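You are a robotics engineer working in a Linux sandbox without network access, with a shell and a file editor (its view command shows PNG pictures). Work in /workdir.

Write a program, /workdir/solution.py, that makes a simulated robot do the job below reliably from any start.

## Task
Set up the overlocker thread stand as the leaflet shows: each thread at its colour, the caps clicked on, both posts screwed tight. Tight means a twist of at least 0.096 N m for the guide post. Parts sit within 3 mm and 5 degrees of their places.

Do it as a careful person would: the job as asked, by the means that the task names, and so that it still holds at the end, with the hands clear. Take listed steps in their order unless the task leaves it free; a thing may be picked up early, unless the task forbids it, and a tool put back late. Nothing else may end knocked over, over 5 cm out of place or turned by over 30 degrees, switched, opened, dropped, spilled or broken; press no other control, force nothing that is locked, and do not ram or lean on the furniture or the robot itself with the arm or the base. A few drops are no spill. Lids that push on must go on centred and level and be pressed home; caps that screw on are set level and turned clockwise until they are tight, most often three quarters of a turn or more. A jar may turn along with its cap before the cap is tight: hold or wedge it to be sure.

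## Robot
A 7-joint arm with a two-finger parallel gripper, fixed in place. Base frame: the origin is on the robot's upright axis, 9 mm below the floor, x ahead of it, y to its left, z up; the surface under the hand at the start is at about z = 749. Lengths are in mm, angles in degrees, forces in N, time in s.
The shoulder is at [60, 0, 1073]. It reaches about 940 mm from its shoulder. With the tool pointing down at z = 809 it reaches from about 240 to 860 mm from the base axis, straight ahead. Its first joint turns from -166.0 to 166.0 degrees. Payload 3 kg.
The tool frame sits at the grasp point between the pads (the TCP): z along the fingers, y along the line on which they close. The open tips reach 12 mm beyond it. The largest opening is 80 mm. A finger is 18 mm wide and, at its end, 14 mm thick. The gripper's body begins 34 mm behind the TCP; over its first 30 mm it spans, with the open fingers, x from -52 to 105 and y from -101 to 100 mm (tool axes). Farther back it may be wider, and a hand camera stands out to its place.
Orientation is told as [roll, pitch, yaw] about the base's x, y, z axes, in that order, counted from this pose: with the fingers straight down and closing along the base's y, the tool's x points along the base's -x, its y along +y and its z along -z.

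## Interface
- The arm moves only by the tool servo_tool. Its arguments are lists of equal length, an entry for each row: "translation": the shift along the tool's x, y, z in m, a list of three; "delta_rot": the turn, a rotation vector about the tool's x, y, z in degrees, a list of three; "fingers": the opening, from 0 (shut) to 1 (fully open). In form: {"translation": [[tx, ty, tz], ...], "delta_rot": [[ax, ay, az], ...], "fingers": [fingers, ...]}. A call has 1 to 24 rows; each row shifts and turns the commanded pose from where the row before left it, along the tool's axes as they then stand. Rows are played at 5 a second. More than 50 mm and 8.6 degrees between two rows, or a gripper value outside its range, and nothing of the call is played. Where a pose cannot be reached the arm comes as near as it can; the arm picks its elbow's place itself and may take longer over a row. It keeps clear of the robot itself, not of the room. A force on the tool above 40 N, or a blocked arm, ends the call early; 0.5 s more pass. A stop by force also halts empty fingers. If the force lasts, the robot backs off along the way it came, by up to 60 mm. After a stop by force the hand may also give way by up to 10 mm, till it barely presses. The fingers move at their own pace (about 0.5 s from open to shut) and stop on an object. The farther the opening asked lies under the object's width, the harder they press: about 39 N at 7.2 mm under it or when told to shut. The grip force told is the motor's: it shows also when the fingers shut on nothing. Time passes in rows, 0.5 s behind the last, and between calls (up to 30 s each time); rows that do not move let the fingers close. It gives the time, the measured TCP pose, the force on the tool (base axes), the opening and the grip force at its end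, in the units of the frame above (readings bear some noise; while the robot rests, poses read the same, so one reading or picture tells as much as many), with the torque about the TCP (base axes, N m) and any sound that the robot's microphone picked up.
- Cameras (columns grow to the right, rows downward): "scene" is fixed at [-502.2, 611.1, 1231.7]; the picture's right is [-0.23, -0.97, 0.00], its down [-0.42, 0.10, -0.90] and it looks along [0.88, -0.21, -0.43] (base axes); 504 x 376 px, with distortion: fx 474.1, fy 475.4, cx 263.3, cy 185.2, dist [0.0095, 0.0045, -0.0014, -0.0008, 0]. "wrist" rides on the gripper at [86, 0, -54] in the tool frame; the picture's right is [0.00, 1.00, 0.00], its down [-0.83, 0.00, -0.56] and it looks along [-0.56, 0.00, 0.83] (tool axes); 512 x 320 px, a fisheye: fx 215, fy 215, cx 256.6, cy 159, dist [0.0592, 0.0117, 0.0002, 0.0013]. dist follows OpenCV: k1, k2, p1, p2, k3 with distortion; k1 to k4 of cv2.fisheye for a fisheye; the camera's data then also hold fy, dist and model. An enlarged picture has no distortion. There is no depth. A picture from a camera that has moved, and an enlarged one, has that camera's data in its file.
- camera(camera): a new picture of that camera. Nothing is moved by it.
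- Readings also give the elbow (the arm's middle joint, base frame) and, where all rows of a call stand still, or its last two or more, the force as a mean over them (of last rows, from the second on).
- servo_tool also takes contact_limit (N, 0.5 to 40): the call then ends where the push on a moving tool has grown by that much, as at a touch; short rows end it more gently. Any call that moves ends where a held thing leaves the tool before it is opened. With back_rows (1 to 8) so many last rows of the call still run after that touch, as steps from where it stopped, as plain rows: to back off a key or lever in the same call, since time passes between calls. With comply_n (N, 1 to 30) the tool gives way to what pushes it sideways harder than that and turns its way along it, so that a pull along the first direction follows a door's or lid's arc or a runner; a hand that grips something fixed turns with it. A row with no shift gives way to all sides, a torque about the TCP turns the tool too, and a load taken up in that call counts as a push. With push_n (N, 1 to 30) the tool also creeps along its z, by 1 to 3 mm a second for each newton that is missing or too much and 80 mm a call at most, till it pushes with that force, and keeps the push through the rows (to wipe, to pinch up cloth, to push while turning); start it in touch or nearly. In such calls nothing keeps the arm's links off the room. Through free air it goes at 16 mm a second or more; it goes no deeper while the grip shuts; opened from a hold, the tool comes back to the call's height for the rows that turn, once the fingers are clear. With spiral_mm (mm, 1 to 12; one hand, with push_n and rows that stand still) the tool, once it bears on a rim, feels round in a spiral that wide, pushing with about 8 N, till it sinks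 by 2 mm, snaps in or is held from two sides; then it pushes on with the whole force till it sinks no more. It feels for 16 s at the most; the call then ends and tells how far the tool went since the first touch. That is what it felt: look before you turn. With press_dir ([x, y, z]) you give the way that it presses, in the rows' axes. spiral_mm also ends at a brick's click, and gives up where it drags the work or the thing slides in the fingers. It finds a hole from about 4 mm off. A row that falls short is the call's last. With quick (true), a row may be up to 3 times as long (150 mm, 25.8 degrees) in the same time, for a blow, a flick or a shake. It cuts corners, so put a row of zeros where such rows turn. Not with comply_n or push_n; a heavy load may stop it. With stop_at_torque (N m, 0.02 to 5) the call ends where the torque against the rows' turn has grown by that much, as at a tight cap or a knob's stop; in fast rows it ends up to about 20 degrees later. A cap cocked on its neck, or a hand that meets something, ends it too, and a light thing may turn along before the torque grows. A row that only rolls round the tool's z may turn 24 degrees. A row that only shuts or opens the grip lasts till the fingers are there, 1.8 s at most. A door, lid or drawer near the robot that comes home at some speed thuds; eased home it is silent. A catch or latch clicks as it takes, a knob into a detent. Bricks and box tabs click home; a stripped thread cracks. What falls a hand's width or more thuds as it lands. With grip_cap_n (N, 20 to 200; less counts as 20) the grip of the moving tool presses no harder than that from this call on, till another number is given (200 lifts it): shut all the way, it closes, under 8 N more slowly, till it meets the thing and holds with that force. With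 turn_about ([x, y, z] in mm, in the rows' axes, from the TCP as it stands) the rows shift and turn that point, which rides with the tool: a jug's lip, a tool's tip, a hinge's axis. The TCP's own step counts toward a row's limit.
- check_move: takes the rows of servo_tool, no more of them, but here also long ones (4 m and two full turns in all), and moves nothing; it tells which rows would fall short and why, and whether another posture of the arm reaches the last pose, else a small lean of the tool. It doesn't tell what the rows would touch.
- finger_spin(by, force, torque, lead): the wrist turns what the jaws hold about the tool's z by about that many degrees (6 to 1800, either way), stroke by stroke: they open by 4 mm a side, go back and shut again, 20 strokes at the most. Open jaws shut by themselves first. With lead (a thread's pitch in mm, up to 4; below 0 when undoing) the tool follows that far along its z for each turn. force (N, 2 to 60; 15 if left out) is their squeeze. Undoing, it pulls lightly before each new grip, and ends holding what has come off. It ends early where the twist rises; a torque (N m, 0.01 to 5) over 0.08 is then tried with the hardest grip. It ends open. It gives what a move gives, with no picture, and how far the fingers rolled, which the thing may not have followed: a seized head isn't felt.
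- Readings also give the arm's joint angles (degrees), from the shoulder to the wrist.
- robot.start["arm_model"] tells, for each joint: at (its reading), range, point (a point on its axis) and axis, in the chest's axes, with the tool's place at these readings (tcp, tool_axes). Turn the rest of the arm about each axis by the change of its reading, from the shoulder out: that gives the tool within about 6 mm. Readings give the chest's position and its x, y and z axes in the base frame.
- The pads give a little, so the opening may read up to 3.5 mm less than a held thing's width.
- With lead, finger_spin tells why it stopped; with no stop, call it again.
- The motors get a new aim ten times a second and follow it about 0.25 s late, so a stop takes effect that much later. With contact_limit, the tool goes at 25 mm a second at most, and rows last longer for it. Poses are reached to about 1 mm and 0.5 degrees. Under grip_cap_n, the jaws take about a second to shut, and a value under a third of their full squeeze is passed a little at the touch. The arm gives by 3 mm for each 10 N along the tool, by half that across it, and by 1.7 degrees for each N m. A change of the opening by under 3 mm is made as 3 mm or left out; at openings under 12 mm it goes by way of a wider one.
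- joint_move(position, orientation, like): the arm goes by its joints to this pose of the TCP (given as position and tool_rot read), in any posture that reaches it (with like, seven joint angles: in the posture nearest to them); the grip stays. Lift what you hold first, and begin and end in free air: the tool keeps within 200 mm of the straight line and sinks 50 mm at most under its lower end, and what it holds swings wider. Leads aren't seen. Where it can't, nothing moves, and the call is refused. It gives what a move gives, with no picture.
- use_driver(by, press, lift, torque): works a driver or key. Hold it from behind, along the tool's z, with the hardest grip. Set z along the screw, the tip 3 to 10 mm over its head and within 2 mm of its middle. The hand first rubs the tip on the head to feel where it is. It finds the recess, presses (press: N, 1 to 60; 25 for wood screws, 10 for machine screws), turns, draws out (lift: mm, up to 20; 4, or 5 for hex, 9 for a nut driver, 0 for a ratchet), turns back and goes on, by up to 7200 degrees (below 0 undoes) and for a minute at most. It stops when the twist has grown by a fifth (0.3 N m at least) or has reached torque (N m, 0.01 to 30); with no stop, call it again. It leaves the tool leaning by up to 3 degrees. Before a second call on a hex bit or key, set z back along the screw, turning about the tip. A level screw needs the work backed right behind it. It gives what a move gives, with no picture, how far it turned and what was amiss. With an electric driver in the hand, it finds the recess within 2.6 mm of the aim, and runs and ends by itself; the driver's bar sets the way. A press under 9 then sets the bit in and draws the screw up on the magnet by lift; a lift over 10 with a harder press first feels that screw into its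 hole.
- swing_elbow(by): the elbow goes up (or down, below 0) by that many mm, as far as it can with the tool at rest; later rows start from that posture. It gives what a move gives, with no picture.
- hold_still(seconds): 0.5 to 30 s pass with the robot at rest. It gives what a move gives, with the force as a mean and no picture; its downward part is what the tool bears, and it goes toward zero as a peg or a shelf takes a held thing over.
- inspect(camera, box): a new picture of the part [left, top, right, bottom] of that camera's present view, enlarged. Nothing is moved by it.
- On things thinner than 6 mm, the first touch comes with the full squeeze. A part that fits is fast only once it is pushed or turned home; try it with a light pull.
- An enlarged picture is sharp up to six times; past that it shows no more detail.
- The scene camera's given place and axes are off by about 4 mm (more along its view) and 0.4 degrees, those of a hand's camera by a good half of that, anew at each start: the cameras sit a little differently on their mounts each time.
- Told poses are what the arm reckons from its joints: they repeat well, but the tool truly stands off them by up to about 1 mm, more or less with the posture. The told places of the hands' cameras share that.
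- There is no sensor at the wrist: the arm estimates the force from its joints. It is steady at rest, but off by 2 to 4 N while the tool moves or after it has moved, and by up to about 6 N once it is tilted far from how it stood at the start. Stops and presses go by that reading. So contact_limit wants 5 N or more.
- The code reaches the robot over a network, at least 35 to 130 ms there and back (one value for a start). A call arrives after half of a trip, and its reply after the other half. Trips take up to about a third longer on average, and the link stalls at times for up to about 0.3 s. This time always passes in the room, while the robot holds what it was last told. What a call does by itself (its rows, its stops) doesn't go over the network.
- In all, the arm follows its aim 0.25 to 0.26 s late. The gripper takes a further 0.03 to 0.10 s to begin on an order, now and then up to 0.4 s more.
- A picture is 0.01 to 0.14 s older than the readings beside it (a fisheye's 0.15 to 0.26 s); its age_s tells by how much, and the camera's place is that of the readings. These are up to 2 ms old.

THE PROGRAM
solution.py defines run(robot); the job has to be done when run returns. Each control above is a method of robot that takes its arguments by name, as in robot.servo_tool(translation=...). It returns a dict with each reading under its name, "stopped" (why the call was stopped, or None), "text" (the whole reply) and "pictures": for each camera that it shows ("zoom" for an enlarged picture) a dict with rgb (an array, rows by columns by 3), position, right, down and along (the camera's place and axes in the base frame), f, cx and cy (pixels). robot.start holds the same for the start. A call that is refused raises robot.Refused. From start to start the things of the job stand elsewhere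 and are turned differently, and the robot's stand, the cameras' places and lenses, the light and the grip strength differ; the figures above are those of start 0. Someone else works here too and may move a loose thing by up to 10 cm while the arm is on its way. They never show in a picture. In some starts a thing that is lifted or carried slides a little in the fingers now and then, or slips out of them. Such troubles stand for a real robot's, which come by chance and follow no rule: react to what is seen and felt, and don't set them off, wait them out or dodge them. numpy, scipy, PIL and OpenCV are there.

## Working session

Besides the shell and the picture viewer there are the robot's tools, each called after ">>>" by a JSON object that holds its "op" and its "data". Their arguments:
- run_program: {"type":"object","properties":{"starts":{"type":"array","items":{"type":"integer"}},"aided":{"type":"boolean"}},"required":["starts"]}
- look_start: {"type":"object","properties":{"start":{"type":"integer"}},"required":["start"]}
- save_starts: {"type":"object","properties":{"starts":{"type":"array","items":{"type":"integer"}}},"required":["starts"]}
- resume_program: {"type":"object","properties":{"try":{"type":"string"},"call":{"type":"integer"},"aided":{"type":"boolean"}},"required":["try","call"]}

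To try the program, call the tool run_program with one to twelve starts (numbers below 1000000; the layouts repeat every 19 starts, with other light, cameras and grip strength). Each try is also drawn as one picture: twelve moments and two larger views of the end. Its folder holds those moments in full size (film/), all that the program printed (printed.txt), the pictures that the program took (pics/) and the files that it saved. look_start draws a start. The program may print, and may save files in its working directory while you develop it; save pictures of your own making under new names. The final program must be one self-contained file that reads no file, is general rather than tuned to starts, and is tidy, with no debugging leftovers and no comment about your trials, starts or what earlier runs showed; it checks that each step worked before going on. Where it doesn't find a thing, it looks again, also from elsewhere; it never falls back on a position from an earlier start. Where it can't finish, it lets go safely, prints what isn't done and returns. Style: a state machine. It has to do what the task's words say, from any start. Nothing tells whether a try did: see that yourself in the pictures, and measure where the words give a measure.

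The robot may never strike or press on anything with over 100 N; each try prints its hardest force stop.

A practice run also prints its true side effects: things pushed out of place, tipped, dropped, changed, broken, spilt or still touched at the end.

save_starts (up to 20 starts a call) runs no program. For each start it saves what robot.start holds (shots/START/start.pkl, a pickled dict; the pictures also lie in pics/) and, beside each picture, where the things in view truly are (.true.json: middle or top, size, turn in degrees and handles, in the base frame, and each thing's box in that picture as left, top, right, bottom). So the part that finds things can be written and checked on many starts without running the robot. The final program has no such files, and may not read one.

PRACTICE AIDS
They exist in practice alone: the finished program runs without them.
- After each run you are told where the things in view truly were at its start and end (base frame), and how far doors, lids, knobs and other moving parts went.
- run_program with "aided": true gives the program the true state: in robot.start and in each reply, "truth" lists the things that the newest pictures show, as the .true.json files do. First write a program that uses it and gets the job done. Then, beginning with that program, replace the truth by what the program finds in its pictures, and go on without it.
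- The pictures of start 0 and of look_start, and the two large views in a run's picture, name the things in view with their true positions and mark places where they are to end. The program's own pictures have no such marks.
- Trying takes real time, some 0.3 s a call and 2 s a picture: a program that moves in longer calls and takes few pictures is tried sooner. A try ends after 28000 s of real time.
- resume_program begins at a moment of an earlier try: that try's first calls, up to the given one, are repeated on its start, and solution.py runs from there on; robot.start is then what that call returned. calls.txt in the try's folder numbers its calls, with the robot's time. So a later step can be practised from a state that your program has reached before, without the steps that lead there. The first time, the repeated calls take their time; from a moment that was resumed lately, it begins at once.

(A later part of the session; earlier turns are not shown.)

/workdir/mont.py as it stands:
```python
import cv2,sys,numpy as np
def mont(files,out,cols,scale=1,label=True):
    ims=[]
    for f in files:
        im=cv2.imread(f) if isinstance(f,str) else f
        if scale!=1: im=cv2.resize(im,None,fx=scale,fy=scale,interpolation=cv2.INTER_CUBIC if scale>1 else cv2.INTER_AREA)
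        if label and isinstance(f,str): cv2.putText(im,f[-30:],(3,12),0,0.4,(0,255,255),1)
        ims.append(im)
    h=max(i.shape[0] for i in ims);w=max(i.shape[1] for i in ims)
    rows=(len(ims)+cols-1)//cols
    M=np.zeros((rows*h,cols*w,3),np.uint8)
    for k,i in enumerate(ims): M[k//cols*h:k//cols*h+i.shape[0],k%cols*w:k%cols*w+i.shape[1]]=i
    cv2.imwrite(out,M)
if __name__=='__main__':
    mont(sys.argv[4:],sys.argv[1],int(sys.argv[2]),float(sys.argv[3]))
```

```bash
cd /workdir && cat src/f_room.py src/g_world.py
```

```text
# ---------------------------------------------------------------- the room


def find_leaflet(cloud, table):
    """The leaflet's pose from the largest steep plane in a point cloud, or None."""
    points = cloud[cloud[:, 2] > table + 20]
    if len(points) < 100:
        return None
    a, b, c = points[np.random.default_rng(0).integers(len(points), size=(3, 1500))]
    normals = unit(np.cross(b - a, c - a))
    near = np.abs(points @ normals.T - (normals * a).sum(1)) < 4
    points = points[near[:, (near.sum(0) * (np.abs(np.abs(normals[:, 2]) - 0.5) < 0.1)).argmax()]]
    points = points[norm(points - np.median(points, 0), axis=1) < 290]
    if len(points) < 100:
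        return None
    middle = points.mean(0)
    normal = np.linalg.svd(points - middle, full_matrices=False)[2][2]
    normal *= np.sign(normal[2])
    across = unit(np.cross(EZ, normal))
    up = np.cross(normal, across)
    middle += across * np.percentile((points - middle) @ across, (1, 99)).mean()
    return frame(np.array([across, up, normal]).T, middle + up * (table - middle[2]) / up[2])


def find_clutter(cloud, table, things):
    """Points of things on the table other than the given (shape, pose) pairs, thickened."""
    points = cloud[(cloud[:, 2] > table + 25) & (cloud[:, 2] < table + 300)]
    known = cKDTree(np.vstack([apply(pose, shape.skin) for shape, pose in things])[:, :2])
    points = points[known.query(points[:, :2])[0] > 30]
    if len(points):
        points = points[cKDTree(points).query(points, 5)[0][:, -1] < 25]
    return (points[:, None] + grid(8, 4)).reshape(-1, 3)


def find_spots(views, table, things, cell=4.0):
    """Bare places of the table, those under lying threads too, and the free radius about each."""
    places = grid(1100, cell) + (table + 2) * EZ
    side = int(np.sqrt(len(places)))
    seen, plain = np.zeros((2, len(places)))
    for view in views:
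        slope = GRAIN * np.hypot(*(norm(g, axis=2) for g in view.gradients(2.0)))
        for shape, pose in things:
            skin = apply(pose, shape.skin)
            if shape is THREAD and abs(pose[2, 2]) < 0.5 and view.shows(skin).any():
                wider = (skin[::5, None] + grid(6, 6)).reshape(-1, 3)
                cv2.fillConvexPoly(slope, cv2.convexHull(np.int32(view.project(wider))), 0)
        shown = view.shows(places)
        seen += shown
        plain += shown & view.pick(cv2.dilate(slope, np.ones((5, 5))) < 9, view.project(places))
        view.cache.clear()
    bare = ((plain > 0.6 * seen) & (seen > 1)).reshape(side, side).astype(np.uint8)
    room = cell * cv2.distanceTransform(bare, cv2.DIST_L2, 5)
    patches = cv2.connectedComponents((room > 14).astype(np.uint8))[1]
    corners = np.vstack([apply(pose, shape.skin if shape is LEAFLET else shape.middle)
                         for shape, pose in things])[:, 1::-1] / cell
    among = cv2.fillConvexPoly(np.zeros_like(bare), cv2.convexHull(np.int32(corners + side // 2)), 1)
    free = (np.isin(patches, patches[among > 0]) & (room > 25)
            & (cell * cv2.distanceTransform(1 - among, cv2.DIST_L2, 5) < 280))
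    free[np.arange(side) % 4 > 0] = free[:, np.arange(side) % 4 > 0] = False
    return places[free.ravel()] - 2 * EZ, room[free]


class Zone:
    """The convex patch of ground over which the hand may go; beyond it there may be walls."""

    WAYS = heading(np.arange(0, 360, 5))

    def __init__(self, *groups):
        """Each group is some points and a margin around them."""
        self.bounds = np.vstack([points @ self.WAYS.T + margin for points, margin in groups]).max(0)

    def holds(self, points):
        return (points @ self.WAYS.T < self.bounds).all((-1, -2))


class Relief:
    """A height map of things, to tell whether something can come down among them."""

    CELL = 1.0

    def __init__(self, points):
        self.corner = points[:, :2].min(0) - 40
        cells = self.cells(points)
        self.maps = {0: np.zeros(cells.max(0) + int(40 / self.CELL), np.float32)}
        np.maximum.at(self.maps[0], tuple(cells.T), points[:, 2])

    def cells(self, points):
        return np.rint((points[..., :2] - self.corner) / self.CELL).astype(int)

    def depth(self, points, margin):
        """How far sets of points (..., n, 3) must rise to keep a margin from everything."""
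        if margin not in self.maps:
            size = 2 * int(round(margin / self.CELL)) + 1
            disc = cv2.getStructuringElement(cv2.MORPH_ELLIPSE, (size, size))
            self.maps[margin] = cv2.dilate(self.maps[0], disc) + margin
        heights = self.maps[margin]
        x, y = np.moveaxis(np.clip(self.cells(points), 0, np.array(heights.shape) - 1), -1, 0)
        return (heights[x, y] - points[..., 2]).max(-1)


BODY_SKIN = box_skin(HAND_BODY, 9)
BALL = np.vstack([np.cos(dip) * heading(np.arange(0, 360, 15)) - np.sin(dip) * EZ
                  for dip in np.radians((0, 25, 45, 60, 75))])
ROLL = 22.0             # how far a part rolls under one stroke of the fingertips
Move = collections.namedtuple("Move", "cost tool grasp goal")
NO_MOVE = Move(np.inf, None, None, None)


def cheapest(moves):
    return min(moves, key=lambda move: move.cost, default=NO_MOVE)


def spread_out(poses, points):
    poses = np.array(poses)
    return points @ poses[:, :3, :3].transpose(0, 2, 1) + poses[:, None, :3, 3]


class Planner:
    """Rates tool poses by their clearance, lean and distance from the arm's limits."""

    def __init__(self, model, world, obstacles):
        self.model, self.table, self.zone, self.shunned = model, world.table, world.zone, world.shunned
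        self.relief = Relief(obstacles)

    def links(self, tools):
        """Points on the wrist and forearm for each tool pose, and the room left in the joints."""
        _, places, axes, left = self.model.solve(tools)
        elbow, wrist, hinge = places[:, 3], places[:, 5], axes[:, 5]
        centres = [wrist, places[:, 6], wrist + 70 * hinge, wrist - 70 * hinge,
                   *(wrist + t * (elbow - wrist) for t in (0.2, 0.4, 0.6))]
        return np.hstack([centre[:, None] + 58 * BALL for centre in centres]), left

    def crowding(self, points, margins):
        cost = np.zeros(len(points))
        for margin, price in zip(margins[::-1], (4, 10, 25, np.inf)):
            cost[self.relief.depth(points, margin) > 0] = price
        return cost

    def costs(self, tools, gap, floor):
        """The cost of each tool pose with the fingers gap apart and above a floor."""
        tools = np.array(tools)
        lean = np.degrees(np.arccos(np.clip(-tools[:, 2, 2], -1, 1)))
        roll = np.degrees(np.arcsin(np.clip(np.abs(tools[:, 2, 1]), 0, 1)))
        cost = np.where((lean < 62) & (roll < 30), 0.25 * lean + lean ** 2 / 150 + 0.4 * roll, np.inf)
        for skin, lowest, margins in ((box_skin(finger_boxes(gap), 4), floor, (1, 3, 6, 10)),
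                                      (BODY_SKIN, self.table + 15, (4, 8, 14, 22))):
            left = np.isfinite(cost)
            points = spread_out(tools[left], skin)
            cost[left] += np.where(points[..., 2].min(1) < lowest, np.inf,
                                   self.crowding(points, margins))
        left = np.isfinite(cost)
        if left.any():
            points, room = self.links(np.vstack([tools[left], shift(110 * EZ) @ tools[left]]))
            points, room = points[:left.sum()], room.reshape(2, -1).min(0)
            fits = ((room > 3) & (points[..., 2].min(1) > self.table + 25)
                    & self.zone.holds(points[:, ::3])
                    & self.zone.holds(spread_out(tools[left], box_skin(HAND_BODY, 300))))
            cost[left] += np.where(fits, 0.7 * np.maximum(25 - room, 0), np.inf)
            cost[left] += self.crowding(points, (8, 10, 14, 22))
        for pose in self.shunned:
            cost += 30 * ((norm((tools - pose)[:, :2, 3], axis=1) < 25)
                          & (np.abs(tools[:, :3, 1] @ pose[:3, 1]) > 0.8)
                          & (tools[:, :3, 2] @ pose[:3, 2] > 0.85))
        return cost

    def best_turn(self, kind, pose, grasp, slack, floor):
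        """The cheapest way to hold a part at a pose with a grasp, over its equal turns."""
        if len(kind.turns) > 1:
            pose = pose @ turn(bearing(pose[2, :2]) * EZ)
        goals = [pose @ turn(a * EZ) for a in kind.turns]
        tools = np.array(goals) @ inv(grasp.held)
        costs = self.costs(tools, grasp.width + slack, floor) + grasp.cost
        return Move(costs.min(), tools[costs.argmin()], grasp, goals[costs.argmin()])

    def picks(self, kind, pose, steepest=180):
        """The possible ways to take a part, cheapest first."""
        floor = apply(pose, kind.shape.skin)[:, 2].min() + 0.8 - (8 if kind.shape is BAR else 0)
        tilt = angle(pose[:3, 2], EZ)
        moves = [self.best_turn(kind, pose, grasp, 8, max(floor, self.table + 0.8))
                 for grasp in kind.grasps()
                 if abs(abs(grasp.pitch) - tilt) < 62 and abs(grasp.pitch) <= steepest]
        return sorted((move for move in moves if move.cost < np.inf), key=lambda move: move.cost)

    def onto_seat(self, kind, seat, grasp):
        """The best way to hold a part with a grasp where it is let go over its seat."""
        return self.best_turn(kind, shift(kind.drop * EZ) @ seat, grasp, 6, self.table + PLATE)

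    def onto_table(self, kind, pose, grasp, spots, tip, busy):
        """The best way to lay a part down, tipped by an angle, so that it is easy to take."""
        places, room = spots
        skin = apply(resting(kind.shape, np.zeros(3), tip, 0), kind.shape.skin)
        radius = norm(skin[:, :2], axis=1).max()
        disc = grid(1, 0.05)
        disc = disc[norm(disc, axis=1) <= 1]
        price = np.abs(norm((places - self.model.shoulder)[:, :2], axis=1) - 620) / 12
        price += norm((places - pose[:3, 3])[:, :2], axis=1) / 15
        price += np.where(room < 0.7 * radius, np.inf, 0.5 * np.maximum(radius + 20 - room, 0))
        price += 0.4 * np.maximum(skin[:, 2].max() - cKDTree(busy[:, :2]).query(places[:, :2])[0], 0)
        for reach, height, cost in ((radius + 12, 8, np.inf), (radius + 50, 45, 20), (200, 110, 8)):
            price[self.relief.depth(places[:, None] + reach * disc + height * EZ, 8) > 0] += cost
        moves = []
        for _ in range(6):
            if not np.isfinite(price).any() or len(moves) > 5:
                break
            place, extra = places[price.argmin()], price.min()
            price[norm(places - place, axis=1) < 45] = np.inf
            for side in (180, 150, 210, 120, 240, 90, 270) if tip or len(kind.turns) == 1 else (0,):
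                goal = resting(kind.shape, place, tip, self.model.outward(place) + side)
                move = self.best_turn(kind, goal, grasp, 10, self.table + 0.3)
                if move.cost < np.inf:
                    after = resting(kind.shape, place, min(tip, kind.lying), bearing(goal[:3, 1]) - 90)
                    onward = cheapest(self.picks(kind, after, 60 if tip else 0)).cost
                    if onward < np.inf:
                        moves.append(move._replace(cost=move.cost + extra + onward))
        return cheapest(moves)

    def rolls(self, kind, pose):
        """The ways to roll a lying part sideways under the shut fingertips, from tool to goal."""
        middle = apply(pose, kind.shape.middle)
        top = middle + kind.grasp(kind.shape.height / 2, 90).width / 2 * EZ
        for side in (90, -90) if abs(pose[2, 2]) < 0.5 and len(kind.turns) > 1 else ():
            way = heading(bearing(pose[:3, 2]) + side)
            if self.relief.depth(middle + np.array([[30], [45]]) * way, 1) > 0:
                continue
            onward = min(cheapest(self.picks(kind, shift(ROLL * way) @ pose)).cost, 300)
            for flip, pitch in itertools.product((90, -90), range(-45, 46, 15)):
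                axes = rot((bearing(way) + flip) * EZ) @ DOWN @ rot(pitch * EY)
                edge = axes @ (-9 * np.sign(pitch), 0, FINGERTIP)
                ends = [frame(axes, top - edge + sign * ROLL * way) for sign in (-1, 1)]
                yield Move(self.costs(ends, 0, self.table).sum() + onward, ends[0], None, ends[1])

    def crossing(self, way, skin, floor):
        """The lowest heights at which the tool can follow a way with the points that it carries."""
        points = spread_out(way, skin)
        rise = np.maximum(self.relief.depth(points, 22), floor - points[..., 2].min(1))
        links, room = self.links(way)
        rise = np.maximum(rise, np.where(room > 0, self.relief.depth(links, 22), rise))
        return np.array(way)[:, 2, 3] + rise


# ---------------------------------------------------------------- what the robot knows


class Part:
    """A part of the kit; its pose is None while it is lost, and hint is where it may be."""

    def __init__(self, kind):
        self.kind = kind
        self.pose = self.hint = self.seat = None
        self.setbacks = 0

    def lose(self):
        if self.pose is not None:
            self.pose, self.hint = None, apply(self.pose, self.kind.shape.middle)


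class Seat:
    """A place on the foot for a part."""

    def __init__(self, kind, x, y, z):
        self.kind, self.local = kind, shift((x, y, z))
        self.part, self.fast, self.done = None, False, False

    def fill(self, part):
        self.part, part.seat = part, self

    def empty(self):
        self.part.seat = None
        self.part, self.fast, self.done = None, False, False


class World:
    """The foot, the parts, their seats in the leaflet's order, and what else is on the table."""

    def __init__(self):
        centring, cap, post = Centring(), Cap(), Post()
        self.steps = [
            [Seat(centring, x, 0, 0) for x in SPINDLE_X],
            [Seat(Thread(colour), x, 0, 0) for colour, x in zip(COLOURS, SPINDLE_X)],
            [Seat(cap, x, 0, CAP_SEAT) for x in SPINDLE_X],
            [Seat(post, x, STUD_Y, 0) for x in STUD_X],
            [Seat(Bar(), 0, STUD_Y, POST_SHOULDER)]]
        self.seats = sum(self.steps, [])
        self.parts = sorted((Part(seat.kind) for seat in self.seats),
                            key=lambda part: (part.kind.shape is not THREAD, -part.kind.shape.reach))
        self.foot = self.leaflet = self.spots = self.zone = None
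        self.shunned = []   # tool poses that the hand failed to get to
        self.table = TABLE_ABOUT
        self.clutter = np.zeros((0, 3))

    def place_foot(self, pose):
        for part in self.parts:
            if part.seat:
                part.pose = pose @ inv(self.foot) @ part.pose
        self.foot = pose

    def loose(self):
        return [part for part in self.parts if part.pose is not None and not part.seat]

    def lost(self):
        return [part for part in self.parts if part.pose is None]

    def things(self, *but):
        """Everything of known shape as (shape, pose), the foot first."""
        fixed = [(FOOT, self.foot), (LEAFLET, self.leaflet)]
        parts = [(part.kind.shape, part.pose) for part in self.parts if part not in but]
        return [(shape, pose) for shape, pose in fixed + parts if pose is not None]

    def obstacles(self, *but):
        return np.vstack([self.table * EZ, self.clutter,
                          *(apply(pose, shape.skin) for shape, pose in self.things(*but))])

    def busy(self, *but):
        """Places at which the hand still has to work."""
        return np.array([apply(self.foot, seat.local[:3, 3]) for seat in self.seats]
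                        + [part.pose[:3, 3] for part in self.loose() if part not in but])

    def recheck(self, views, *but):
        """Marks the loose parts that the views should show, and don't, as lost."""
        for part in self.loose():
            shape, others = part.kind.shape, self.things(part)
            if part in but:
                continue
            clear = [view for view in views if view.shows(apply(part.pose, shape.middle))
                     and visible_outline(shape, part.pose, view, others)[2] > 0.75]
            if not clear:
                continue
            near = fit(shape, part.pose, clear, COARSE[1:], (2, 2, 1, 3, 3, 3), others)
            if support(shape, near, clear, others) < part.kind.sure - 0.1:
                part.lose()

    def find_lost(self, views, fallen):
        """Looks in the views for the lost parts, standing or fallen."""
        tiles = grid(1100, TILE) + self.table * EZ
        for kind in dict.fromkeys(part.kind for part in self.lost()):
            missing = [part for part in self.lost() if part.kind is kind]
            found = detect(kind, views, self.table, tiles, self.things(), len(missing), fallen)
            for part, (_, pose) in zip(missing, found):
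                part.pose = pose

    def rise_on(self, seat, views):
        """How far a seat's part stands above its place, or None if the views don't show it there."""
        kind, home, others = seat.kind, self.foot @ seat.local, self.things(seat.part)
        lifts = np.arange(0, kind.proud + 2)[:, None, None] * EZ + grid(1, 1)
        pose = snap(kind.shape, [home], views, lifts.reshape(-1, 3), 1.0, others)[0]
        pose = fit(kind.shape, pose, views, COARSE[2:], (1, 1, 3, 2, 2, 1), others)
        off = (pose - home)[:3, 3]
        if (support(kind.shape, pose, views, others, least=0.15) < kind.sure - 0.05
                or norm(off[:2]) > 3 or angle(pose[:3, 2], home[:3, 2]) > 5
                or not -2.5 < off[2] < kind.proud):
            return None
        seat.part.pose = pose
        return off[2]
```

```bash
cd /workdir && cat src/d_search.py src/b_parts.py
```

```text
def edge_maps(view, spread):
    """For eight directions, how much of an edge facing that way lies within spread pixels."""
    if ("edges", spread) not in view.cache:
        gx, gy = GRAIN * np.array(view.gradients(1.0))
        xx, xy, yy = (gx * gx).sum(2), (gx * gy).sum(2), (gy * gy).sum(2)
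        disc = cv2.getStructuringElement(cv2.MORPH_ELLIPSE, (2 * spread - 1,) * 2)
        maps = []
        for x, y, _ in heading(22.5 * np.arange(8)).astype(np.float32):
            across = np.maximum(xx * x * x + 2 * xy * x * y + yy * y * y, 0)
            along = np.maximum(xx + yy - across, 0)
            edge = np.maximum(np.sqrt(across) - 1.2 * np.sqrt(along) - 1, 0)
            edge /= cv2.dilate(edge, np.ones((5, 5))) + 2.5
            maps.append(cv2.GaussianBlur(cv2.dilate(edge, disc), (0, 0), 0.5 * spread))
        maps = np.array(maps)
        view.cache["edges", spread] = np.int8((maps - 0.6 * maps.mean(0)) * view.open_mask() / GRAIN)
    return view.cache["edges", spread]


def sweep(view, points, tangents, offsets, tolerance):
    """Edge scores of an outline for each of the offsets by which it may be shifted."""
    spread = int(np.clip(round(tolerance * view.scale(points.mean(0))), 1, 6))
    maps = edge_maps(view, spread)
    along = view.project(points + 0.1 * tangents) - view.project(points)
    facing = np.rint(bearing(along.T) / 22.5 + 4).astype(int) % 8
    pixels = np.rint(view.project(offsets[:, None] + points)).astype(int)
    x = np.clip(pixels[..., 0], 0, maps.shape[2] - 1)
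    y = np.clip(pixels[..., 1], 0, maps.shape[1] - 1)
    return GRAIN * maps[facing, y, x].mean(1)


def score_offsets(shape, pose, views, offsets, tolerance, others=()):
    total, count = np.zeros(len(offsets)), 0
    for view in views:
        points, tangents, share = visible_outline(shape, pose, view, others)
        if len(points) > 8:
            every = slice(None, None, max(1, len(points) // 50))
            total += share * sweep(view, points[every], tangents[every], offsets, tolerance)
        count += max(share, 0.5)
    return total / count


def snap(shape, poses, views, offsets, tolerance, others=()):
    """The poses, each at its best offset, best first."""
    found = []
    for pose in poses:
        scores = score_offsets(shape, pose, views, offsets, tolerance, others)
        found.append((scores.max(), shift(offsets[scores.argmax()]) @ pose))
    return [pose for _, pose in sorted(found, key=lambda item: -item[0])]


def about_middle(shape, pose, vector):
    middle = apply(pose, shape.middle)
    return shift(middle) @ turn(vector) @ shift(-middle) @ pose


def resting(shape, place, tip, towards):
    """The pose of a shape that rests at a place with its z tipped towards a bearing."""
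    axes = rot(towards * EZ) @ rot(tip * EY)
    origin = place - axes @ shape.middle * [1, 1, 0] - (shape.skin @ axes[2]).min() * EZ
    return frame(axes, origin)


def best_views(shape, pose, views, others, count=4):
    """The views that show a shape best, each from a side of its own."""
    middle = apply(pose, shape.middle)

    def worth(view):
        if not view.shows(apply(pose, shape.skin[::7])).any():
            return 0
        share = visible_outline(shape, pose, view, others)[2]
        return share ** 2 * view.f / norm(middle - view.eye) * (share > 0.25)

    chosen = []
    for value, view in sorted(((worth(view), view) for view in views), key=lambda item: -item[0]):
        if value > 0 and all(angle(view.eye - middle, v.eye - middle) > 12 for v in chosen):
            chosen.append(view)
    return chosen[:count]


def patch(view, pose, radius, height):
    """Median brightness and tint on a ring about a thing's axis; NaN where it is out of view."""
    points = apply(pose, radius * heading(np.arange(0, 360, 30)) + height * EZ)
    pixels = view.project(points[view.shows(points)])
    if not len(pixels):
        return np.nan, np.full(2, np.nan)
    return (np.median(view.pick(view.rgb, pixels).mean(1)),
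            np.median(view.pick(view.tint(), pixels), 0))


def hole_depth(view, pose, height):
    """How much darker the middle of an end face is than the face."""
    return 1 - patch(view, pose, 1.5, height)[0] / (patch(view, pose, 7.5, height)[0] + 1)


def overlaps(shape, pose, others):
    """Whether a shape would share its space with one of the (shape, pose) pairs."""
    core = apply(pose, shape.middle + 0.6 * (shape.skin[::3] - shape.middle))
    return any(other.holds(apply(inv(at), core), 0).mean() > 0.1 for other, at in others
               if norm(apply(at, other.middle) - core[0]) < other.reach + 2 * shape.reach)


def fit_stand(pose, views, spread, others=(), shape=FOOT, slack=(10, 10, 10, 2, 2, 5)):
    """The foot's best fit within spread mm of a pose, as (support, pose)."""
    starts = [pose @ turn(a * EZ) for a in (0, -spread / 5, spread / 5)]
    pose = snap(shape, starts, views, grid(spread, 1.5), 1.5, others)[0]
    pose = fit(shape, pose, views, COARSE[1:], np.minimum(slack, (10, 10, 10, 0.5, 0.5, 5)), others)
    pose = fit(shape, pose, views, FINE, slack, others)
    return support(shape, pose, views, others, least=0.1), pose


def find_foot_in(view, table, others=()):
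    """The foot's pose by its row of coloured dots, or None."""
    for _, row, stretch in colour_rows(view, table + PLATE):
        row[:3, 3] = view.eye + (row[:3, 3] - view.eye) * stretch
        rough = row @ shift(-DOT_Y * EY)
        score, pose = fit_stand(rough, [view], 8, [(shape, rough @ at) for shape, at in others])
        if score > 0.55:
            return pose
    return None


# ---------------------------------------------------------------- kinds of parts

TILE = 72.0
Grasp = collections.namedtuple("Grasp", "held width pitch cost")


class Kind:
    """A sort of part: how it rests, looks, is gripped and goes on its seat."""

    name, shape = "", None
    lying, leans, sure = 90.0, (13, 23), 0.6    # tilts at rest; least support of a sighting
    grips = ()                  # where it is gripped from above, from the side, from below
    turns = range(0, 360, 15)   # turns about its z that leave it the same
    entry = SPINDLE             # height over its seat at which it meets its pin
    engaged = 0.0               # height under which it is safely on that pin
    drop = 0.0                  # height at which it is let go
    proud = 2.0                 # height at which it may stand until it is fastened
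    fastening = None

    def looks_right(self, pose, view):
        return True

    def grasp(self, height, pitch, back=0, cost=0):
        """A hold at a height, pitched about the closing line and drawn back along the fingers."""
        tool = frame(DOWN, height * EZ) @ turn(pitch * EY) @ shift(-back * EZ)
        x, y, z = apply(inv(tool), self.shape.skin).T
        return Grasp(inv(tool), 2 * y[(np.abs(x) < 9) & (z < 12)].max(), pitch, cost + 2 * back)

    def grasps(self):
        for pitch, back in itertools.product(range(-165, 181, 15), (0, 5, 11)):
            if back < 6 or 30 < abs(pitch) < 150:
                yield self.grasp(self.grips[(abs(pitch) > 60) + (abs(pitch) > 105)], pitch, back)

    def rests(self, place, fallen):
        if not fallen:
            return [resting(self.shape, place, 0, 0)]
        step = 30 if self.shape.reach < 30 else 15 if self.shape.reach < 60 else 6
        return [resting(self.shape, place, 180, 0)] + [
            resting(self.shape, place, self.lying, a) for a in range(0, 360, step)]

    def variants(self, pose):
        """Poses near a rough one from which to start a fit."""
        if abs(pose[2, 2]) < 0.7:
            turns = [180 * EZ] + [a * 50 / self.shape.reach * EZ for a in (-6, -3, 3, 6)]
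        else:
            turns = [a * heading(b) for a in self.leans for b in np.arange(0, 360, 600 / a)]
            pose = about_middle(self.shape, pose,
                                rotvec(swing(pose[:3, 2], np.sign(pose[2, 2]) * EZ)))
        return [pose] + [about_middle(self.shape, pose, vector) for vector in turns]

    def guesses(self, view, table, tiles, fallen):
        """Rough poses in one picture as (score, pose)."""
        offsets = grid(TILE / 2, 2.0)
        side = int(np.sqrt(len(offsets)))
        for place in tiles[view.shows(tiles[:, None] + grid(TILE, TILE / 2)).any(1)]:
            for pose in self.rests(place + 3 * EZ, fallen):
                points, tangents = self.shape.outline(apply(inv(pose), view.eye))
                every = slice(None, None, max(1, len(points) // 40))
                scores = sweep(view, apply(pose, points[every]), tangents[every] @ pose[:3, :3].T,
                               offsets, 2.0)
                tops = cv2.dilate(scores.reshape(side, side), np.ones((15, 15))).ravel()
                for k in np.flatnonzero((scores >= tops) & (scores > 0.2)):
                    yield scores[k], shift(offsets[k]) @ pose

    def settle(self, rough, views, others, spread=6):
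        """The best fit near a rough pose as (support, pose)."""
        views = best_views(self.shape, rough, views, others)
        best = 0.0, rough
        if not views:
            return best
        offsets = np.vstack([grid(spread, 1.5) + z * EZ for z in (-3, 0, 3)])
        starts = snap(self.shape, [rough] + self.variants(rough), views, offsets, 1.5, others)
        for start in [rough] + starts[:3]:
            pose = fit(self.shape, start, views, COARSE[1:], others=others)
            score = support(self.shape, pose, views, others)
            if score > best[0] and np.mean([self.looks_right(pose, v) for v in views]) >= 0.5:
                best = score, pose
        return best


class Centring(Kind):
    name, shape, lying, grips = "centring cone", CENTRING, 97.0, (27, 18, 10)
    engaged, drop = 95.0, 52.0

    def looks_right(self, pose, view):
        brightness, tint = patch(view, pose, 7.5, 30)
        if angle(pose[:3, 2], view.eye - pose[:3, 3]) < 55 and hole_depth(view, pose, 36) < 0.15:
            return False
        return not (norm(tint) > 0.35 or brightness < 25)


class Cap(Kind):
    name, shape, grips = "cap", CAP, (13, 9.5, 6)
    entry, engaged, proud, fastening = SPINDLE - CAP_SEAT, 8.0, 13.0, "press"

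    def looks_right(self, pose, view):
        seen_from = angle(pose[:3, 2], view.eye - pose[:3, 3])
        if seen_from < 65 and abs(hole_depth(view, pose, 19)) > 0.12:
            return False
        if seen_from > 115 and hole_depth(view, pose, 0) < 0.08:
            return False
        brightness, tint = patch(view, pose, 7, 19 if seen_from < 90 else 0)
        dull = pose[2, 2] > 0.7 and brightness < 0.8 * patch(view, pose, 26, 10)[0]
        return not (norm(tint) > 0.25 or dull)


class Thread(Kind):
    shape, lying, leans, sure, grips = THREAD, 94.4, (8,), 0.5, (77.5, 50, 22)
    engaged = 25.0

    def __init__(self, colour):
        self.colour = colour
        self.name = f"{colour} thread"

    def grasps(self):
        yield from super().grasps()
        for height, pitch in itertools.product((13, 25, 72, 83), (-120, -105, -90, -75, 75, 90, 105)):
            yield self.grasp(height, pitch, 5, abs(height - 48) / 4)

    def looks_right(self, pose, view):
        body = apply(pose, 0.8 * (self.shape.skin[::3] - self.shape.middle) + self.shape.middle)
        pixels = view.project(body[view.shows(body)])
        return view.pick(view.colour_mask(self.colour, 1.3), pixels).sum() > 0.4 * len(pixels)

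    def guesses(self, view, table, tiles, fallen):
        for place, width in view.blobs(self.colour, table + 40, (1.0,)):
            if width > 25 and norm((tiles - place)[:, :2], axis=1).min() < TILE:
                place[2] = table + (PLATE if fallen else 2)
                offsets = grid(min(width / 2 + 6, 70), 3.0)
                for pose in self.rests(place, False) + self.rests(place, True):
                    scores = score_offsets(self.shape, pose, [view], offsets, 3.0)
                    pose = shift(offsets[scores.argmax()]) @ pose
                    if scores.max() > 0.15 and self.looks_right(pose, view):
                        yield scores.max(), pose


class Post(Kind):
    name, shape, leans, grips = "guide post", POST, (), (164, 100, 22)
    entry, engaged, proud, fastening = STUD, 7.0, 7.0, "screw"

    def looks_right(self, pose, view):
        return not patch(view, pose, 3, 158)[0] > 90


class Bar(Kind):
    name, shape, turns = "guide bar", BAR, (0,)
    entry, engaged = POST.height - POST_SHOULDER, 5.0

    def grasps(self):
        for side, pitch, back in itertools.product((0, 180), range(-30, 31, 15), (0, 6)):
            tool = turn(side * EZ) @ frame(DOWN, (7 + back) * EZ) @ turn(pitch * EY)
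            yield Grasp(inv(tool), 18.0, pitch, 2 * back)

    def variants(self, pose):
        return [about_middle(self.shape, pose, a * EZ) for a in (-3, -1.5, 1.5, 3)]

    def guesses(self, view, table, tiles, fallen):
        for height in (30, 50, 80, 110, 140) if fallen else (6, 13, 20):
            for _, row, _ in colour_rows(view, table + height):
                pose = row @ shift((0, STUD_Y, -6))
                offsets = grid(4, 2.0)
                scores = score_offsets(self.shape, pose, [view], offsets, 2.0)
                yield scores.max(), shift(offsets[scores.argmax()]) @ pose


def detect(kind, views, table, tiles, others, wanted, fallen=False):
    """Up to wanted (support, pose) of a kind on some tiles of the table, besides known things."""
    guesses = [guess for view in views for guess in kind.guesses(view, table, tiles, fallen)]
    guesses = sorted(guesses, key=lambda guess: -guess[0])[:1500]
    scores = np.array([score for score, _ in guesses])
    marks = np.array([apply(pose, kind.shape.middle) for _, pose in guesses])
    axes = np.array([pose[:3, 2] for _, pose in guesses])
    backed = [np.sort(np.append(scores[(norm(marks - mark, axis=1) < 9) & (axes @ axis > 0.99)],
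                                0.15))[-2:].sum() for mark, axis in zip(marks, axes)]
    found, tried = [], []
    for k in np.argsort(-scores - backed):
        known = others + [(kind.shape, pose) for _, pose in found]
        if len(tried) >= 12 + 4 * wanted or sum(score > 0.78 for score, _ in found) >= wanted:
            break
        if any(norm(marks[k] - marks[j]) < 10 and axes[k] @ axes[j] > 0.9
               for j in tried) or overlaps(kind.shape, guesses[k][1], known):
            continue
        tried.append(k)
        score, pose = kind.settle(guesses[k][1], views, known)
        low = apply(pose, kind.shape.skin)[:, 2].min() - table
        if (score > kind.sure and -7 < low < (150 if fallen else 24)
                and not overlaps(kind.shape, pose, known)):
            found.append((score, pose))
    return sorted(found, key=lambda item: -item[0])[:wanted]


# ---------------------------------------------------------------- the kit

TABLE_ABOUT = 749.0
COLOURS = ("yellow", "green", "red", "blue")
SPINDLE_X = 66.0 * (np.arange(4) - 1.5)
STUD_X = (-66.0, 66.0)
DOT_Y, STUD_Y = -42.0, 51.0
PLATE, SPINDLE, CAP_SEAT, STUD, POST_SHOULDER = 18.0, 112.0, 96.3, 12.0, 180.0

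# The foot's frame lies on top of its plate, in the middle of the row of spindles.
FOOT = Shape(
    *[Lathe([(8.7, 0)], (x, DOT_Y), count=24) for x in SPINDLE_X],
    *[Lathe([(2.92, 0), (2.92, 110), (1.5, SPINDLE)], (x, 0), [2], 8) for x in SPINDLE_X],
    *[Lathe([(2.94, 0), (2.94, 11), (2, STUD)], (x, STUD_Y), [0, 2], 10) for x in STUD_X],
    Block((-136.7, -56.1, -17.4), (136.7, 66.1, -1.5)))
CENTRING = Shape(Lathe([(15.4, 0), (10.95, 36)]),
                 Lathe([(3.35, 36)], count=12), Lathe([(3.6, 0)], count=12))
THREAD = Shape(
    Lathe([(22.9, 6), (27.1, 11), (21.2, 83.4), (17.95, 88.1)], rings=[0, 3], soft=[1, 2]),
    Lathe([(18.4, 0), (17.8, 6)], count=20), Lathe([(16.1, 0)], count=12),
    Lathe([(9.9, 88.1), (9.8, 95)], count=24), Lathe([(7.57, 95)], count=16))
CAP = Shape(Lathe([(12.9, 0), (13.93, 1), (13.93, 17), (11.95, 19)], rings=[1, 2], faint=[3]),
            Lathe([(3.5, 0)], count=12))
POST = Shape(
    Lathe([(7.93, 0), (7.93, 50), (7.93, 145.3)], rings=[0], count=16),
    Lathe([(8.5, 145.3), (8.5, POST_SHOULDER)], count=16),
    Lathe([(2.93, POST_SHOULDER), (2.93, 190.5), (1.5, 192)], rings=[2], count=8))
BAR = Shape(
    Block((-108, -9, 0), (108, 9, 11)),
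    *[Lathe([(3.55, 11)], (x, 0), count=16) for x in STUD_X],
    *[Lathe([(7.26, 4), (7.26, 7.2)], (x, -STUD_Y), count=16) for x in SPINDLE_X],
    *[Lathe([(3.75, 7.2)], (x, -STUD_Y), count=8) for x in SPINDLE_X],
    *[Block((x - 1, -44, 4.5), (x + 1, -9, 6.5), drawn=False) for x in SPINDLE_X])
# The leaflet's z is the normal of its printed face and its y runs up that face.
LEAFLET = Shape(Block((-235, 0, -8), (235, 315, 0)))

# ---------------------------------------------------------------- the hand

DOWN = np.diag([-1.0, 1.0, -1.0])
MOUNT = frame(np.array([[0, 1, 0], [-0.82667, 0, -0.56269], [-0.56269, 0, 0.82667]]).T,
              (85.2, 0.4, -54.2))
WIDE, FINGERTIP = 80.0, 12.0
HAND_BODY = [
    ((-20, -103, -105), (20, 103, -36)), ((-31, -40, -105), (31, 40, -85)),
    ((-53, -47, -99), (-30, 47, -55)), ((20, -7, -102), (55, 7, -76)),
    ((55, -7, -90), (80, 7, -62)), ((72, -14, -84), (110, 14, -45)),
    ((-46, -46, -210), (46, 46, -100)), ((0, -85, -145), (85, 0, -98)),
    ((-10, 40, -125), (10, 112, -80))]


def finger_boxes(gap):
    half = gap / 2
    one = np.array([((-9, half, -9), (9, half + 14, FINGERTIP)),
                    ((-10, half + 8, -18), (10, half + 21, -7)),
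                    ((-11, half + 13, -38), (11, half + 27, -16))])
    return np.vstack([one, np.sort(one * [1, -1, 1], axis=1)])


def hand_boxes(gap):
    return np.vstack([finger_boxes(gap), HAND_BODY])
```

```bash
cd /workdir && cat src/e_arm.py dev/wrap.py dev/lib.py
```

```text
# ---------------------------------------------------------------- the arm


class Setback(Exception):
    """A step did not work out; the job looks again and retries."""


class Blocked(Setback):
    """The hand did not get where it was sent, so the next attempt should go another way."""


class Kinematics:
    """The arm's joint model, to tell which poses it reaches with the elbow up."""

    def __init__(self, start):
        model = start["arm_model"]
        chest = frame(np.array(start["chest axes"]).T, start["chest position"])
        self.at = np.array(model["at"])
        self.low, self.high = np.array(model["range"]).T
        self.points = apply(chest, model["point"])
        self.axes = unit(np.array(model["axis"]) @ chest[:3, :3].T)
        self.tool = chest @ frame(np.array(model["tool_axes"]).T, model["tcp"])
        self.shoulder = self.points[0]

    def forward(self, joints):
        """Tool poses, joint places and joint axes for rows of joint angles."""
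        chain = np.tile(np.eye(4), (len(joints), 1, 1))
        points, axes = [], []
        for point, axis, change in zip(self.points, self.axes, (joints - self.at).T):
            points.append(chain[:, :3, :3] @ point + chain[:, :3, 3])
            axes.append(chain[:, :3, :3] @ axis)
            link = np.tile(np.eye(4), (len(joints), 1, 1))
            link[:, :3, :3] = rot(change[:, None] * axis)
            link[:, :3, 3] = point - link[:, :3, :3] @ point
            chain = chain @ link
        return chain @ self.tool, np.stack(points, 1), np.stack(axes, 1)

    def outward(self, point):
        return bearing(point - self.shoulder)

    def split(self, pose):
        """The tool's lean and spin as the arm sees them; spin breaks where the wrist ends."""
        axes = rot(-self.outward(pose[:3, 3]) * EZ) @ pose[:3, :3]
        lean = swing(-EZ, axes[:, 2])
        spin = bearing((lean.T @ axes @ DOWN)[:, 0])
        return rotvec(lean), (spin + 135) % 360 - 135

    def join(self, position, lean, spin):
        axes = rot(self.outward(position) * EZ) @ rot(lean) @ rot(spin * EZ) @ DOWN
        return frame(axes, position)

    def between(self, a, b, fractions):
        """Poses on a straight way from a to b that keeps the wrist within its range."""
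        ends = [(pose[:3, 3], *self.split(pose)) for pose in (a, b)]
        return [self.join(*((1 - t) * u + t * v for u, v in zip(*ends))) for t in fractions]

    def solve(self, poses):
        """Joint angles, places and axes, and the degrees left to the nearest limit, by pose."""
        poses = np.array(poses)
        joints = np.array([(self.outward(pose[:3, 3]), 25, 0, 105, 0, 50, -self.split(pose)[1])
                           for pose in poses])
        ease = np.array([1, 1, 0.15, 1, 1, 1, 1])
        for _ in range(25):
            tools, points, axes = self.forward(joints)
            twist = poses[:, :3, :3] @ tools[:, :3, :3].transpose(0, 2, 1)
            error = np.hstack([(poses - tools)[:, :3, 3] / 300,
                               Rotation.from_matrix(twist).as_rotvec()])
            columns = np.concatenate([np.cross(axes, tools[:, None, :3, 3] - points) / 300, axes], 2)
            columns *= ease[:, None]
            system = columns.transpose(0, 2, 1) @ columns + 2e-4 * np.eye(6)
            change = np.degrees(columns @ np.linalg.solve(system, error[..., None]))[..., 0] * ease
            change /= np.maximum(np.abs(change).max(1, keepdims=True) / 20, 1)
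            joints = np.clip(joints + change, self.low, self.high)
        left = np.minimum(joints - self.low, self.high - joints).min(1)
        left = np.minimum(left, np.minimum(joints[:, 3] - 30, 45 - np.abs(joints[:, 2])))
        return joints, points, axes, np.where(norm(error, axis=1) < 0.003, left, -1)


class Arm:
    """Moves the tool to poses and takes pictures."""

    def __init__(self, robot):
        self.robot = robot
        self.model = Kinematics(robot.start)
        self.mount = MOUNT
        self.lens = View(robot.start["pictures"]["wrist"], WIDE, MOUNT)
        self.opening = WIDE
        self.heard = ""
        self.read(robot.start)

    def read(self, reply):
        axes = Rotation.from_euler("xyz", reply["tool_rot"], degrees=True).as_matrix() @ DOWN
        self.pose = frame(axes, reply["position"])
        self.gap = reply["finger_gap"]
        self.force = np.array(reply["force"])
        self.elbow = np.array(reply["elbow"])
        self.wound = abs(reply["joint angles"][2]) > 75
        self.heard += str(reply.get("heard", ""))
        return reply

    def play(self, poses, **options):
        """Runs the tool through poses, one a row; tells why it was stopped, if it was."""
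        steps = [inv(a) @ b for a, b in zip([self.pose] + poses, poses)]
        for first in range(0, len(steps), 24):
            rows = steps[first:first + 24]
            reply = self.read(self.robot.servo_tool(
                translation=[(row[:3, 3] / 1000).round(7).tolist() for row in rows],
                delta_rot=[rotvec(row).round(4).tolist() for row in rows],
                fingers=[self.opening / WIDE] * len(rows), **options))
            if "left the tool" in (reply["stopped"] or ""):
                raise Setback(reply["stopped"])
            if reply["stopped"]:
                return reply["stopped"]
        return None

    def line(self, a, b, pace):
        """Rows from a to b that start and end gently."""
        samples = self.model.between(a, b, np.linspace(0, 1, 13))
        turned = 12 * max(norm(rotvec(inv(u) @ v)) for u, v in zip(samples, samples[1:]))
        count = int(np.ceil(max(norm((b - a)[:3, 3]) / pace, turned / 8, 1e-6)))
        lengths = np.ones(1) if count < 2 else np.array([0.5, *[1] * (count - 1), 0.5])
        return self.model.between(a, b, np.cumsum(lengths) / lengths.sum())

    def move(self, *way, pace=40, rest=0):
        """Goes through free air by the given poses, then rests for some rows."""
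        start = self.pose
        poses = [pose for a, b in zip((start, *way), way) for pose in self.line(a, b, pace)]
        stopped = self.play(poses + [poses[-1]] * rest)
        if stopped:
            reached = np.argmin([apart(self.pose, pose) for pose in poses])
            self.play(self.line(self.pose, ([start] * 3 + poses)[reached], 15))
            raise Blocked(stopped)
        if apart(self.pose, way[-1]) > 12:
            raise Blocked("the arm fell short")

    def probe(self, pose, limit=7, pace=5):
        """Goes slowly to a pose and tells whether something stopped the tool on the way."""
        return bool(self.play(self.line(self.pose, pose, pace), contact_limit=limit))

    def nudge(self, offset):
        """Shifts the arm's aim, whether or not the tool can follow."""
        return self.play([shift(offset) @ self.pose] * 3)

    def grip(self, opening, rows=3):
        self.opening = float(np.clip(opening, 0, WIDE))
        self.play([self.pose] * rows)

    def spin(self, by, **options):
        """Turns what lies between the fingers; tells how far they rolled and why they stopped."""
        reply = self.read(self.robot.finger_spin(by=by, force=20, **options))
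        self.opening = min(self.gap, WIDE)
        return reply.get("fingers rolled", 0), reply["stopped"] or ""

    def lift_elbow(self):
        """Brings the elbow back up, where the plans count on it, if it has sagged to a side."""
        if norm(self.model.solve([self.pose])[1][0, 3] - self.elbow) > 60:
            with contextlib.suppress(self.robot.Refused):
                self.read(self.robot.swing_elbow(by=200))

    def unwind(self):
        """Turns the shoulder's joints back to the posture that the plans count on."""
        turned = Rotation.from_matrix(self.pose[:3, :3] @ DOWN).as_euler("xyz", degrees=True)
        with contextlib.suppress(self.robot.Refused):
            self.read(self.robot.joint_move(
                position=self.pose[:3, 3].tolist(), orientation=turned.tolist(),
                like=self.model.solve([self.pose])[0][0].tolist()))

    def inspect(self, box=(140, 0, 372, 232)):
        """An enlarged picture; by default of all that lies ahead of the fingers."""
        reply = self.robot.inspect(camera="wrist", box=[int(edge) for edge in box])
        return View(reply["pictures"]["zoom"], self.gap, self.mount)

    def zoom(self, points, margin=6):
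        """An enlarged picture that takes in the given points."""
        self.lens.tool = self.pose
        self.lens.remount(self.mount)
        pixels = self.lens.project(np.asarray(points))
        size = np.array(self.lens.rgb.shape[1::-1])
        low = np.clip(pixels.min(0) - margin, (70, 0), size - (90, 20))
        high = np.clip(pixels.max(0) + margin, low + 20, size - (70, 0))
        middle, half = (low + high) / 2, np.clip((high - low) / 2, 38, 150)
        return self.inspect([*np.maximum(middle - half, 0), *np.minimum(middle + half, size)])

    def viewpoint(self, point, distance, spin, off=24, tip=0):
        """A tool pose, tipped about its y, that sees a point off degrees beside the tool's z."""
        axes = rot((self.model.outward(point) + spin) * EZ) @ DOWN @ rot(tip * EY)
        return frame(axes, point - axes @ (distance * rot(-off * EY)[:, 2] + self.mount[:3, 3]))


# ======== development logging
import pickle,time,builtins,traceback
np.set_printoptions(suppress=True,precision=1,linewidth=200)
_F=open('trace.txt','w');_N=[0];_T0=time.time();_J=[]
def _log(*a): builtins.print(*a,file=_F,flush=True)
def print(*a): _log('!!',*a);a[0][0].isupper() and builtins.print(str(a[0])[:70])
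def _wrap(cls,name,after=None,before=None):
    f=getattr(cls,name)
    def g(self,*a,**k):
        if before: before(self,*a,**k)
        r=f(self,*a,**k)
        if after: after(self,r,*a,**k)
        return r
    g.__name__=name;setattr(cls,name,g)
def _ps(p): return 'None' if p is None else f'{p[:3,3]} t{angle(p[:3,2],EZ):.1f}'
def _snapshot(j):
    w=j.world
    return dict(zone=w.zone and w.zone.bounds,foot=w.foot,table=w.table,leaflet=w.leaflet,clutter=w.clutter,spots=w.spots,mount=j.arm.mount,parts=[(p.pose,w.seats.index(p.seat) if p.seat else None) for p in w.parts],seats=[(s.fast,s.done) for s in w.seats],part=w.parts.index(j.part) if j.part else None,seat=w.seats.index(j.seat) if j.seat else None,grasp=tuple(j.grasp) if j.grasp else None,tool=j.arm.pose,call=_N[0])
_S=open('states.pkl','wb');_V=open('views.pkl','wb')
for _n in 'find_foot calibrate survey search refind_foot choose look pick make_room roll_aside set_down carry insert verify press screw recover review leave'.split():
    _wrap(Job,_n,before=lambda j,_n=_n:(_log(f'{_n.upper()} c{_N[0]} t{j.arm.t:.0f} r{time.time()-_T0:.0f}',j.part.kind.name if j.part else '',j.world.seats.index(j.seat) if j.seat else '',[p.kind.name for p in j.world.lost()] if _n=='search' else ''),pickle.dump((_n,_snapshot(j)),_S),_S.flush()))
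_wrap(Arm,'read',after=lambda a,r,reply:(setattr(a,'t',reply['time']),setattr(a,'joints',np.array(reply['joint angles'])),reply.get('heard') and _log('   heard',reply['heard'])))
_wrap(Arm,'inspect',after=lambda a,v,*x,**k:(pickle.dump((_N[0],{k:x for k,x in v.__dict__.items() if k not in('cache','rgb')}),_V),_V.flush()))
_wrap(Arm,'probe',after=lambda a,r,p,*x,**k:_log('   probe',r,'left',(a.pose-p)[:3,3],'F',a.force))
_wrap(Arm,'spin',after=lambda a,r,*x,**k:_log('   spin',r,a.pose[:3,3],a.force))
_wrap(Job,'close_on',before=lambda j,m:_log('   grasp',_ps(j.part.pose),f'cost {m.cost:.0f} pitch {m.grasp.pitch} w {m.grasp.width:.1f}',j.model.split(m.tool)),after=lambda j,r,m:_log('   gap',j.arm.gap,j.grasp.held[:3,3]))
_wrap(Job,'track_held',after=lambda j,r:_log(f'   held s{max(_SUP[-5:][-2:]):.2f} moved {r:.1f}',j.grasp.held[:3,3],j.grasp.held[:3,2]*57.3,j.arm.gap))
_wrap(Job,'track_foot',before=lambda j,*a:_J.append(j.world.foot),after=lambda j,r,*a:_log(f'   foot s{_SUP[-1]:.2f}',(j.world.foot-_J[-1])[:3,3],f'{rotvec(inv(_J[-1])@j.world.foot)[2]:.2f}'))
_wrap(World,'rise_on',after=lambda w,r,s,v:_log(f'   rise {s.kind.name} s{_SUP[-1]:.2f}',r if r is None else round(r,1),_ps(inv(w.foot@s.local)@_LP[0])))
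_wrap(Part,'lose',before=lambda p:_log('   LOSE',p.kind.name,_ps(p.pose),np.array(_SUP[-4:])*100))
_wrap(Arm,'lift_elbow',before=lambda a:_J.append((_N[0],a.joints,a.t,a.pose)),after=lambda a,r:_N[0]>_J[-1][0] and _log('   elbow',_J[-1][1][:3],a.joints[:3],f'{a.t-_J[-1][2]:.1f}s {apart(a.pose,_J[-1][3]):.1f}'))
_wrap(Arm,'nudge',after=lambda a,r,o:_log('   nudge',o,a.pose[2,3],a.force,r or ''))
_wrap(Arm,'play',after=lambda a,r,*x,**k:r and ('contact_limit' not in k or '40' in r) and _log('   STOP',r,a.force))
_wrap(Job,'rise',after=lambda j,r:r>j.part.kind.entry-6.8 and _log('   tip',((j.arm.pose@j.grasp.held-j.home(j.seat)@shift(r*EZ))[:3,3]@j.arm.pose[:3,:3])[:2],round(r-j.part.kind.entry,1),j.part.kind.name))
_wrap(Arm,'unwind',before=lambda a:_log('   UNWIND',a.joints),after=lambda a,r:_log('   unwound',a.joints))
def _tr(j,r,*a,**k):
    q=j.model.solve([j.arm.pose])[0][0]
    if np.abs(q-j.arm.joints)[4:].max()>25: _log('   POSTURE',j.arm.joints,q)
_wrap(Job,'travel',after=_tr)
_SUP=[];_LP=[0];_support=support
def support(sh,p,*a,**k): _SUP.append(_support(sh,p,*a,**k));_LP[0]=p;return _SUP[-1]
_detect=detect
def detect(kind,*a,**k):
    r=_detect(kind,*a,**k);_log('   detect',kind.name,a[-1],[f'{s:.2f} '+_ps(p) for s,p in r]);return r
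class _R:
    def __init__(s,r): s.r=r;s.start=r.start;s.Refused=r.Refused
    def __getattr__(s,n):
        def f(**k): _N[0]+=1;return getattr(s.r,n)(**k)
        return f
def run(robot):
    pickle.dump(robot.start,open('start.pkl','wb'))
    try: Job(_R(robot)).run()
    except Exception: _log(traceback.format_exc());raise
    import resource;_log('rss',resource.getrusage(resource.RUSAGE_SELF).ru_maxrss//1024,'cpu',time.process_time())
import glob,pickle,json,sys,time
for f in sorted(glob.glob('/workdir/src/[a-z]_*.py')): exec(compile(open(f).read(),f,'exec'))
sys.path.insert(0,'/workdir')
from mont import mont
cv2.setNumThreads(1)
np.set_printoptions(precision=2,suppress=True,linewidth=170)
def mk(d):
    v=View.__new__(View);v.__dict__=dict(d);v.cache={};return v
def survey(s):
    d=pickle.load(open(glob.glob(f'/workdir/runs/0*_start{s}/survey.pkl')[0],'rb'))
    d['survey']=[mk(v) for v in d['survey']];d['cal']=[(mk(v),p) for v,p in d['cal']]
    if 'truth' not in d:
        d['truth']=json.load(open(f'/workdir/shots/{s}/pics/000_scene.true.json'))['things'];d['start']=pickle.load(open(f'/workdir/shots/{s}/start.pkl','rb'))
    return d
def draw(v,items,text='',others=()):
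    im=v.rgb[:,:,::-1].copy()
    for sh,pose in items:
        for u in v.project(visible_outline(sh,pose,v,others)[0]): cv2.circle(im,tuple((u*8).astype(int)),7,(0,255,0),-1,cv2.LINE_AA,3)
    cv2.putText(im,text,(3,14),0,0.5,(255,0,255),1);return im
SS=[0,1,3,5,6,8,9,10,11,13,15]
S2=[21,23,26,27,29,31,33,34,35,36,37]
def stream(f):
    F=open(f,'rb');o=[]
    try:
        while 1:o.append(pickle.load(F))
    except EOFError: return o
def views_of(run,lo=0,hi=1e9):
    o={};G=sorted(glob.glob(f'/workdir/runs/{run}/pics/*_zoom.png'),key=lambda f:int(f.split('/')[-1].split('_')[0]));S=stream(f'/workdir/runs/{run}/views.pkl');assert len(G)==len(S),(len(G),len(S))
    for (n,d),g in zip(S,G):
        if lo<n<=hi: v=mk(d);v.rgb=cv2.imread(g)[:,:,::-1].copy();o[n]=v
    return o
def job_at(run,call,name=None):
    class R: start=pickle.load(open(f'/workdir/runs/{run}/start.pkl','rb'));Refused=KeyError
    n,d=[x for x in stream(f'/workdir/runs/{run}/states.pkl') if x[1]['call']>=call and name in (None,x[0])][0]
    j=Job(R);w=j.world
    for k in 'foot table leaflet clutter spots'.split(): setattr(w,k,d[k])
    j.arm.mount=d['mount'];j.arm.pose=d['tool']
    for p,(pose,s) in zip(w.parts,d['parts']):
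        p.pose=pose
        if s is not None: w.seats[s].fill(p)
    for s,(f,dn) in zip(w.seats,d['seats']): s.fast,s.done=f,dn
    j.part=None if d['part'] is None else w.parts[d['part']];j.seat=None if d['seat'] is None else w.seats[d['seat']]
    j.grasp=d['grasp'] and Grasp(*d['grasp'])
    if 'zone' in d: w.zone=Zone.__new__(Zone);w.zone.bounds=d['zone']
    elif w.spots: w.zone=Zone((j.model.shoulder,330),(np.vstack([apply(p,s.skin[::9]) for s,p in w.things() if s is not LEAFLET]),140),(w.spots[0],40))
    return j
```

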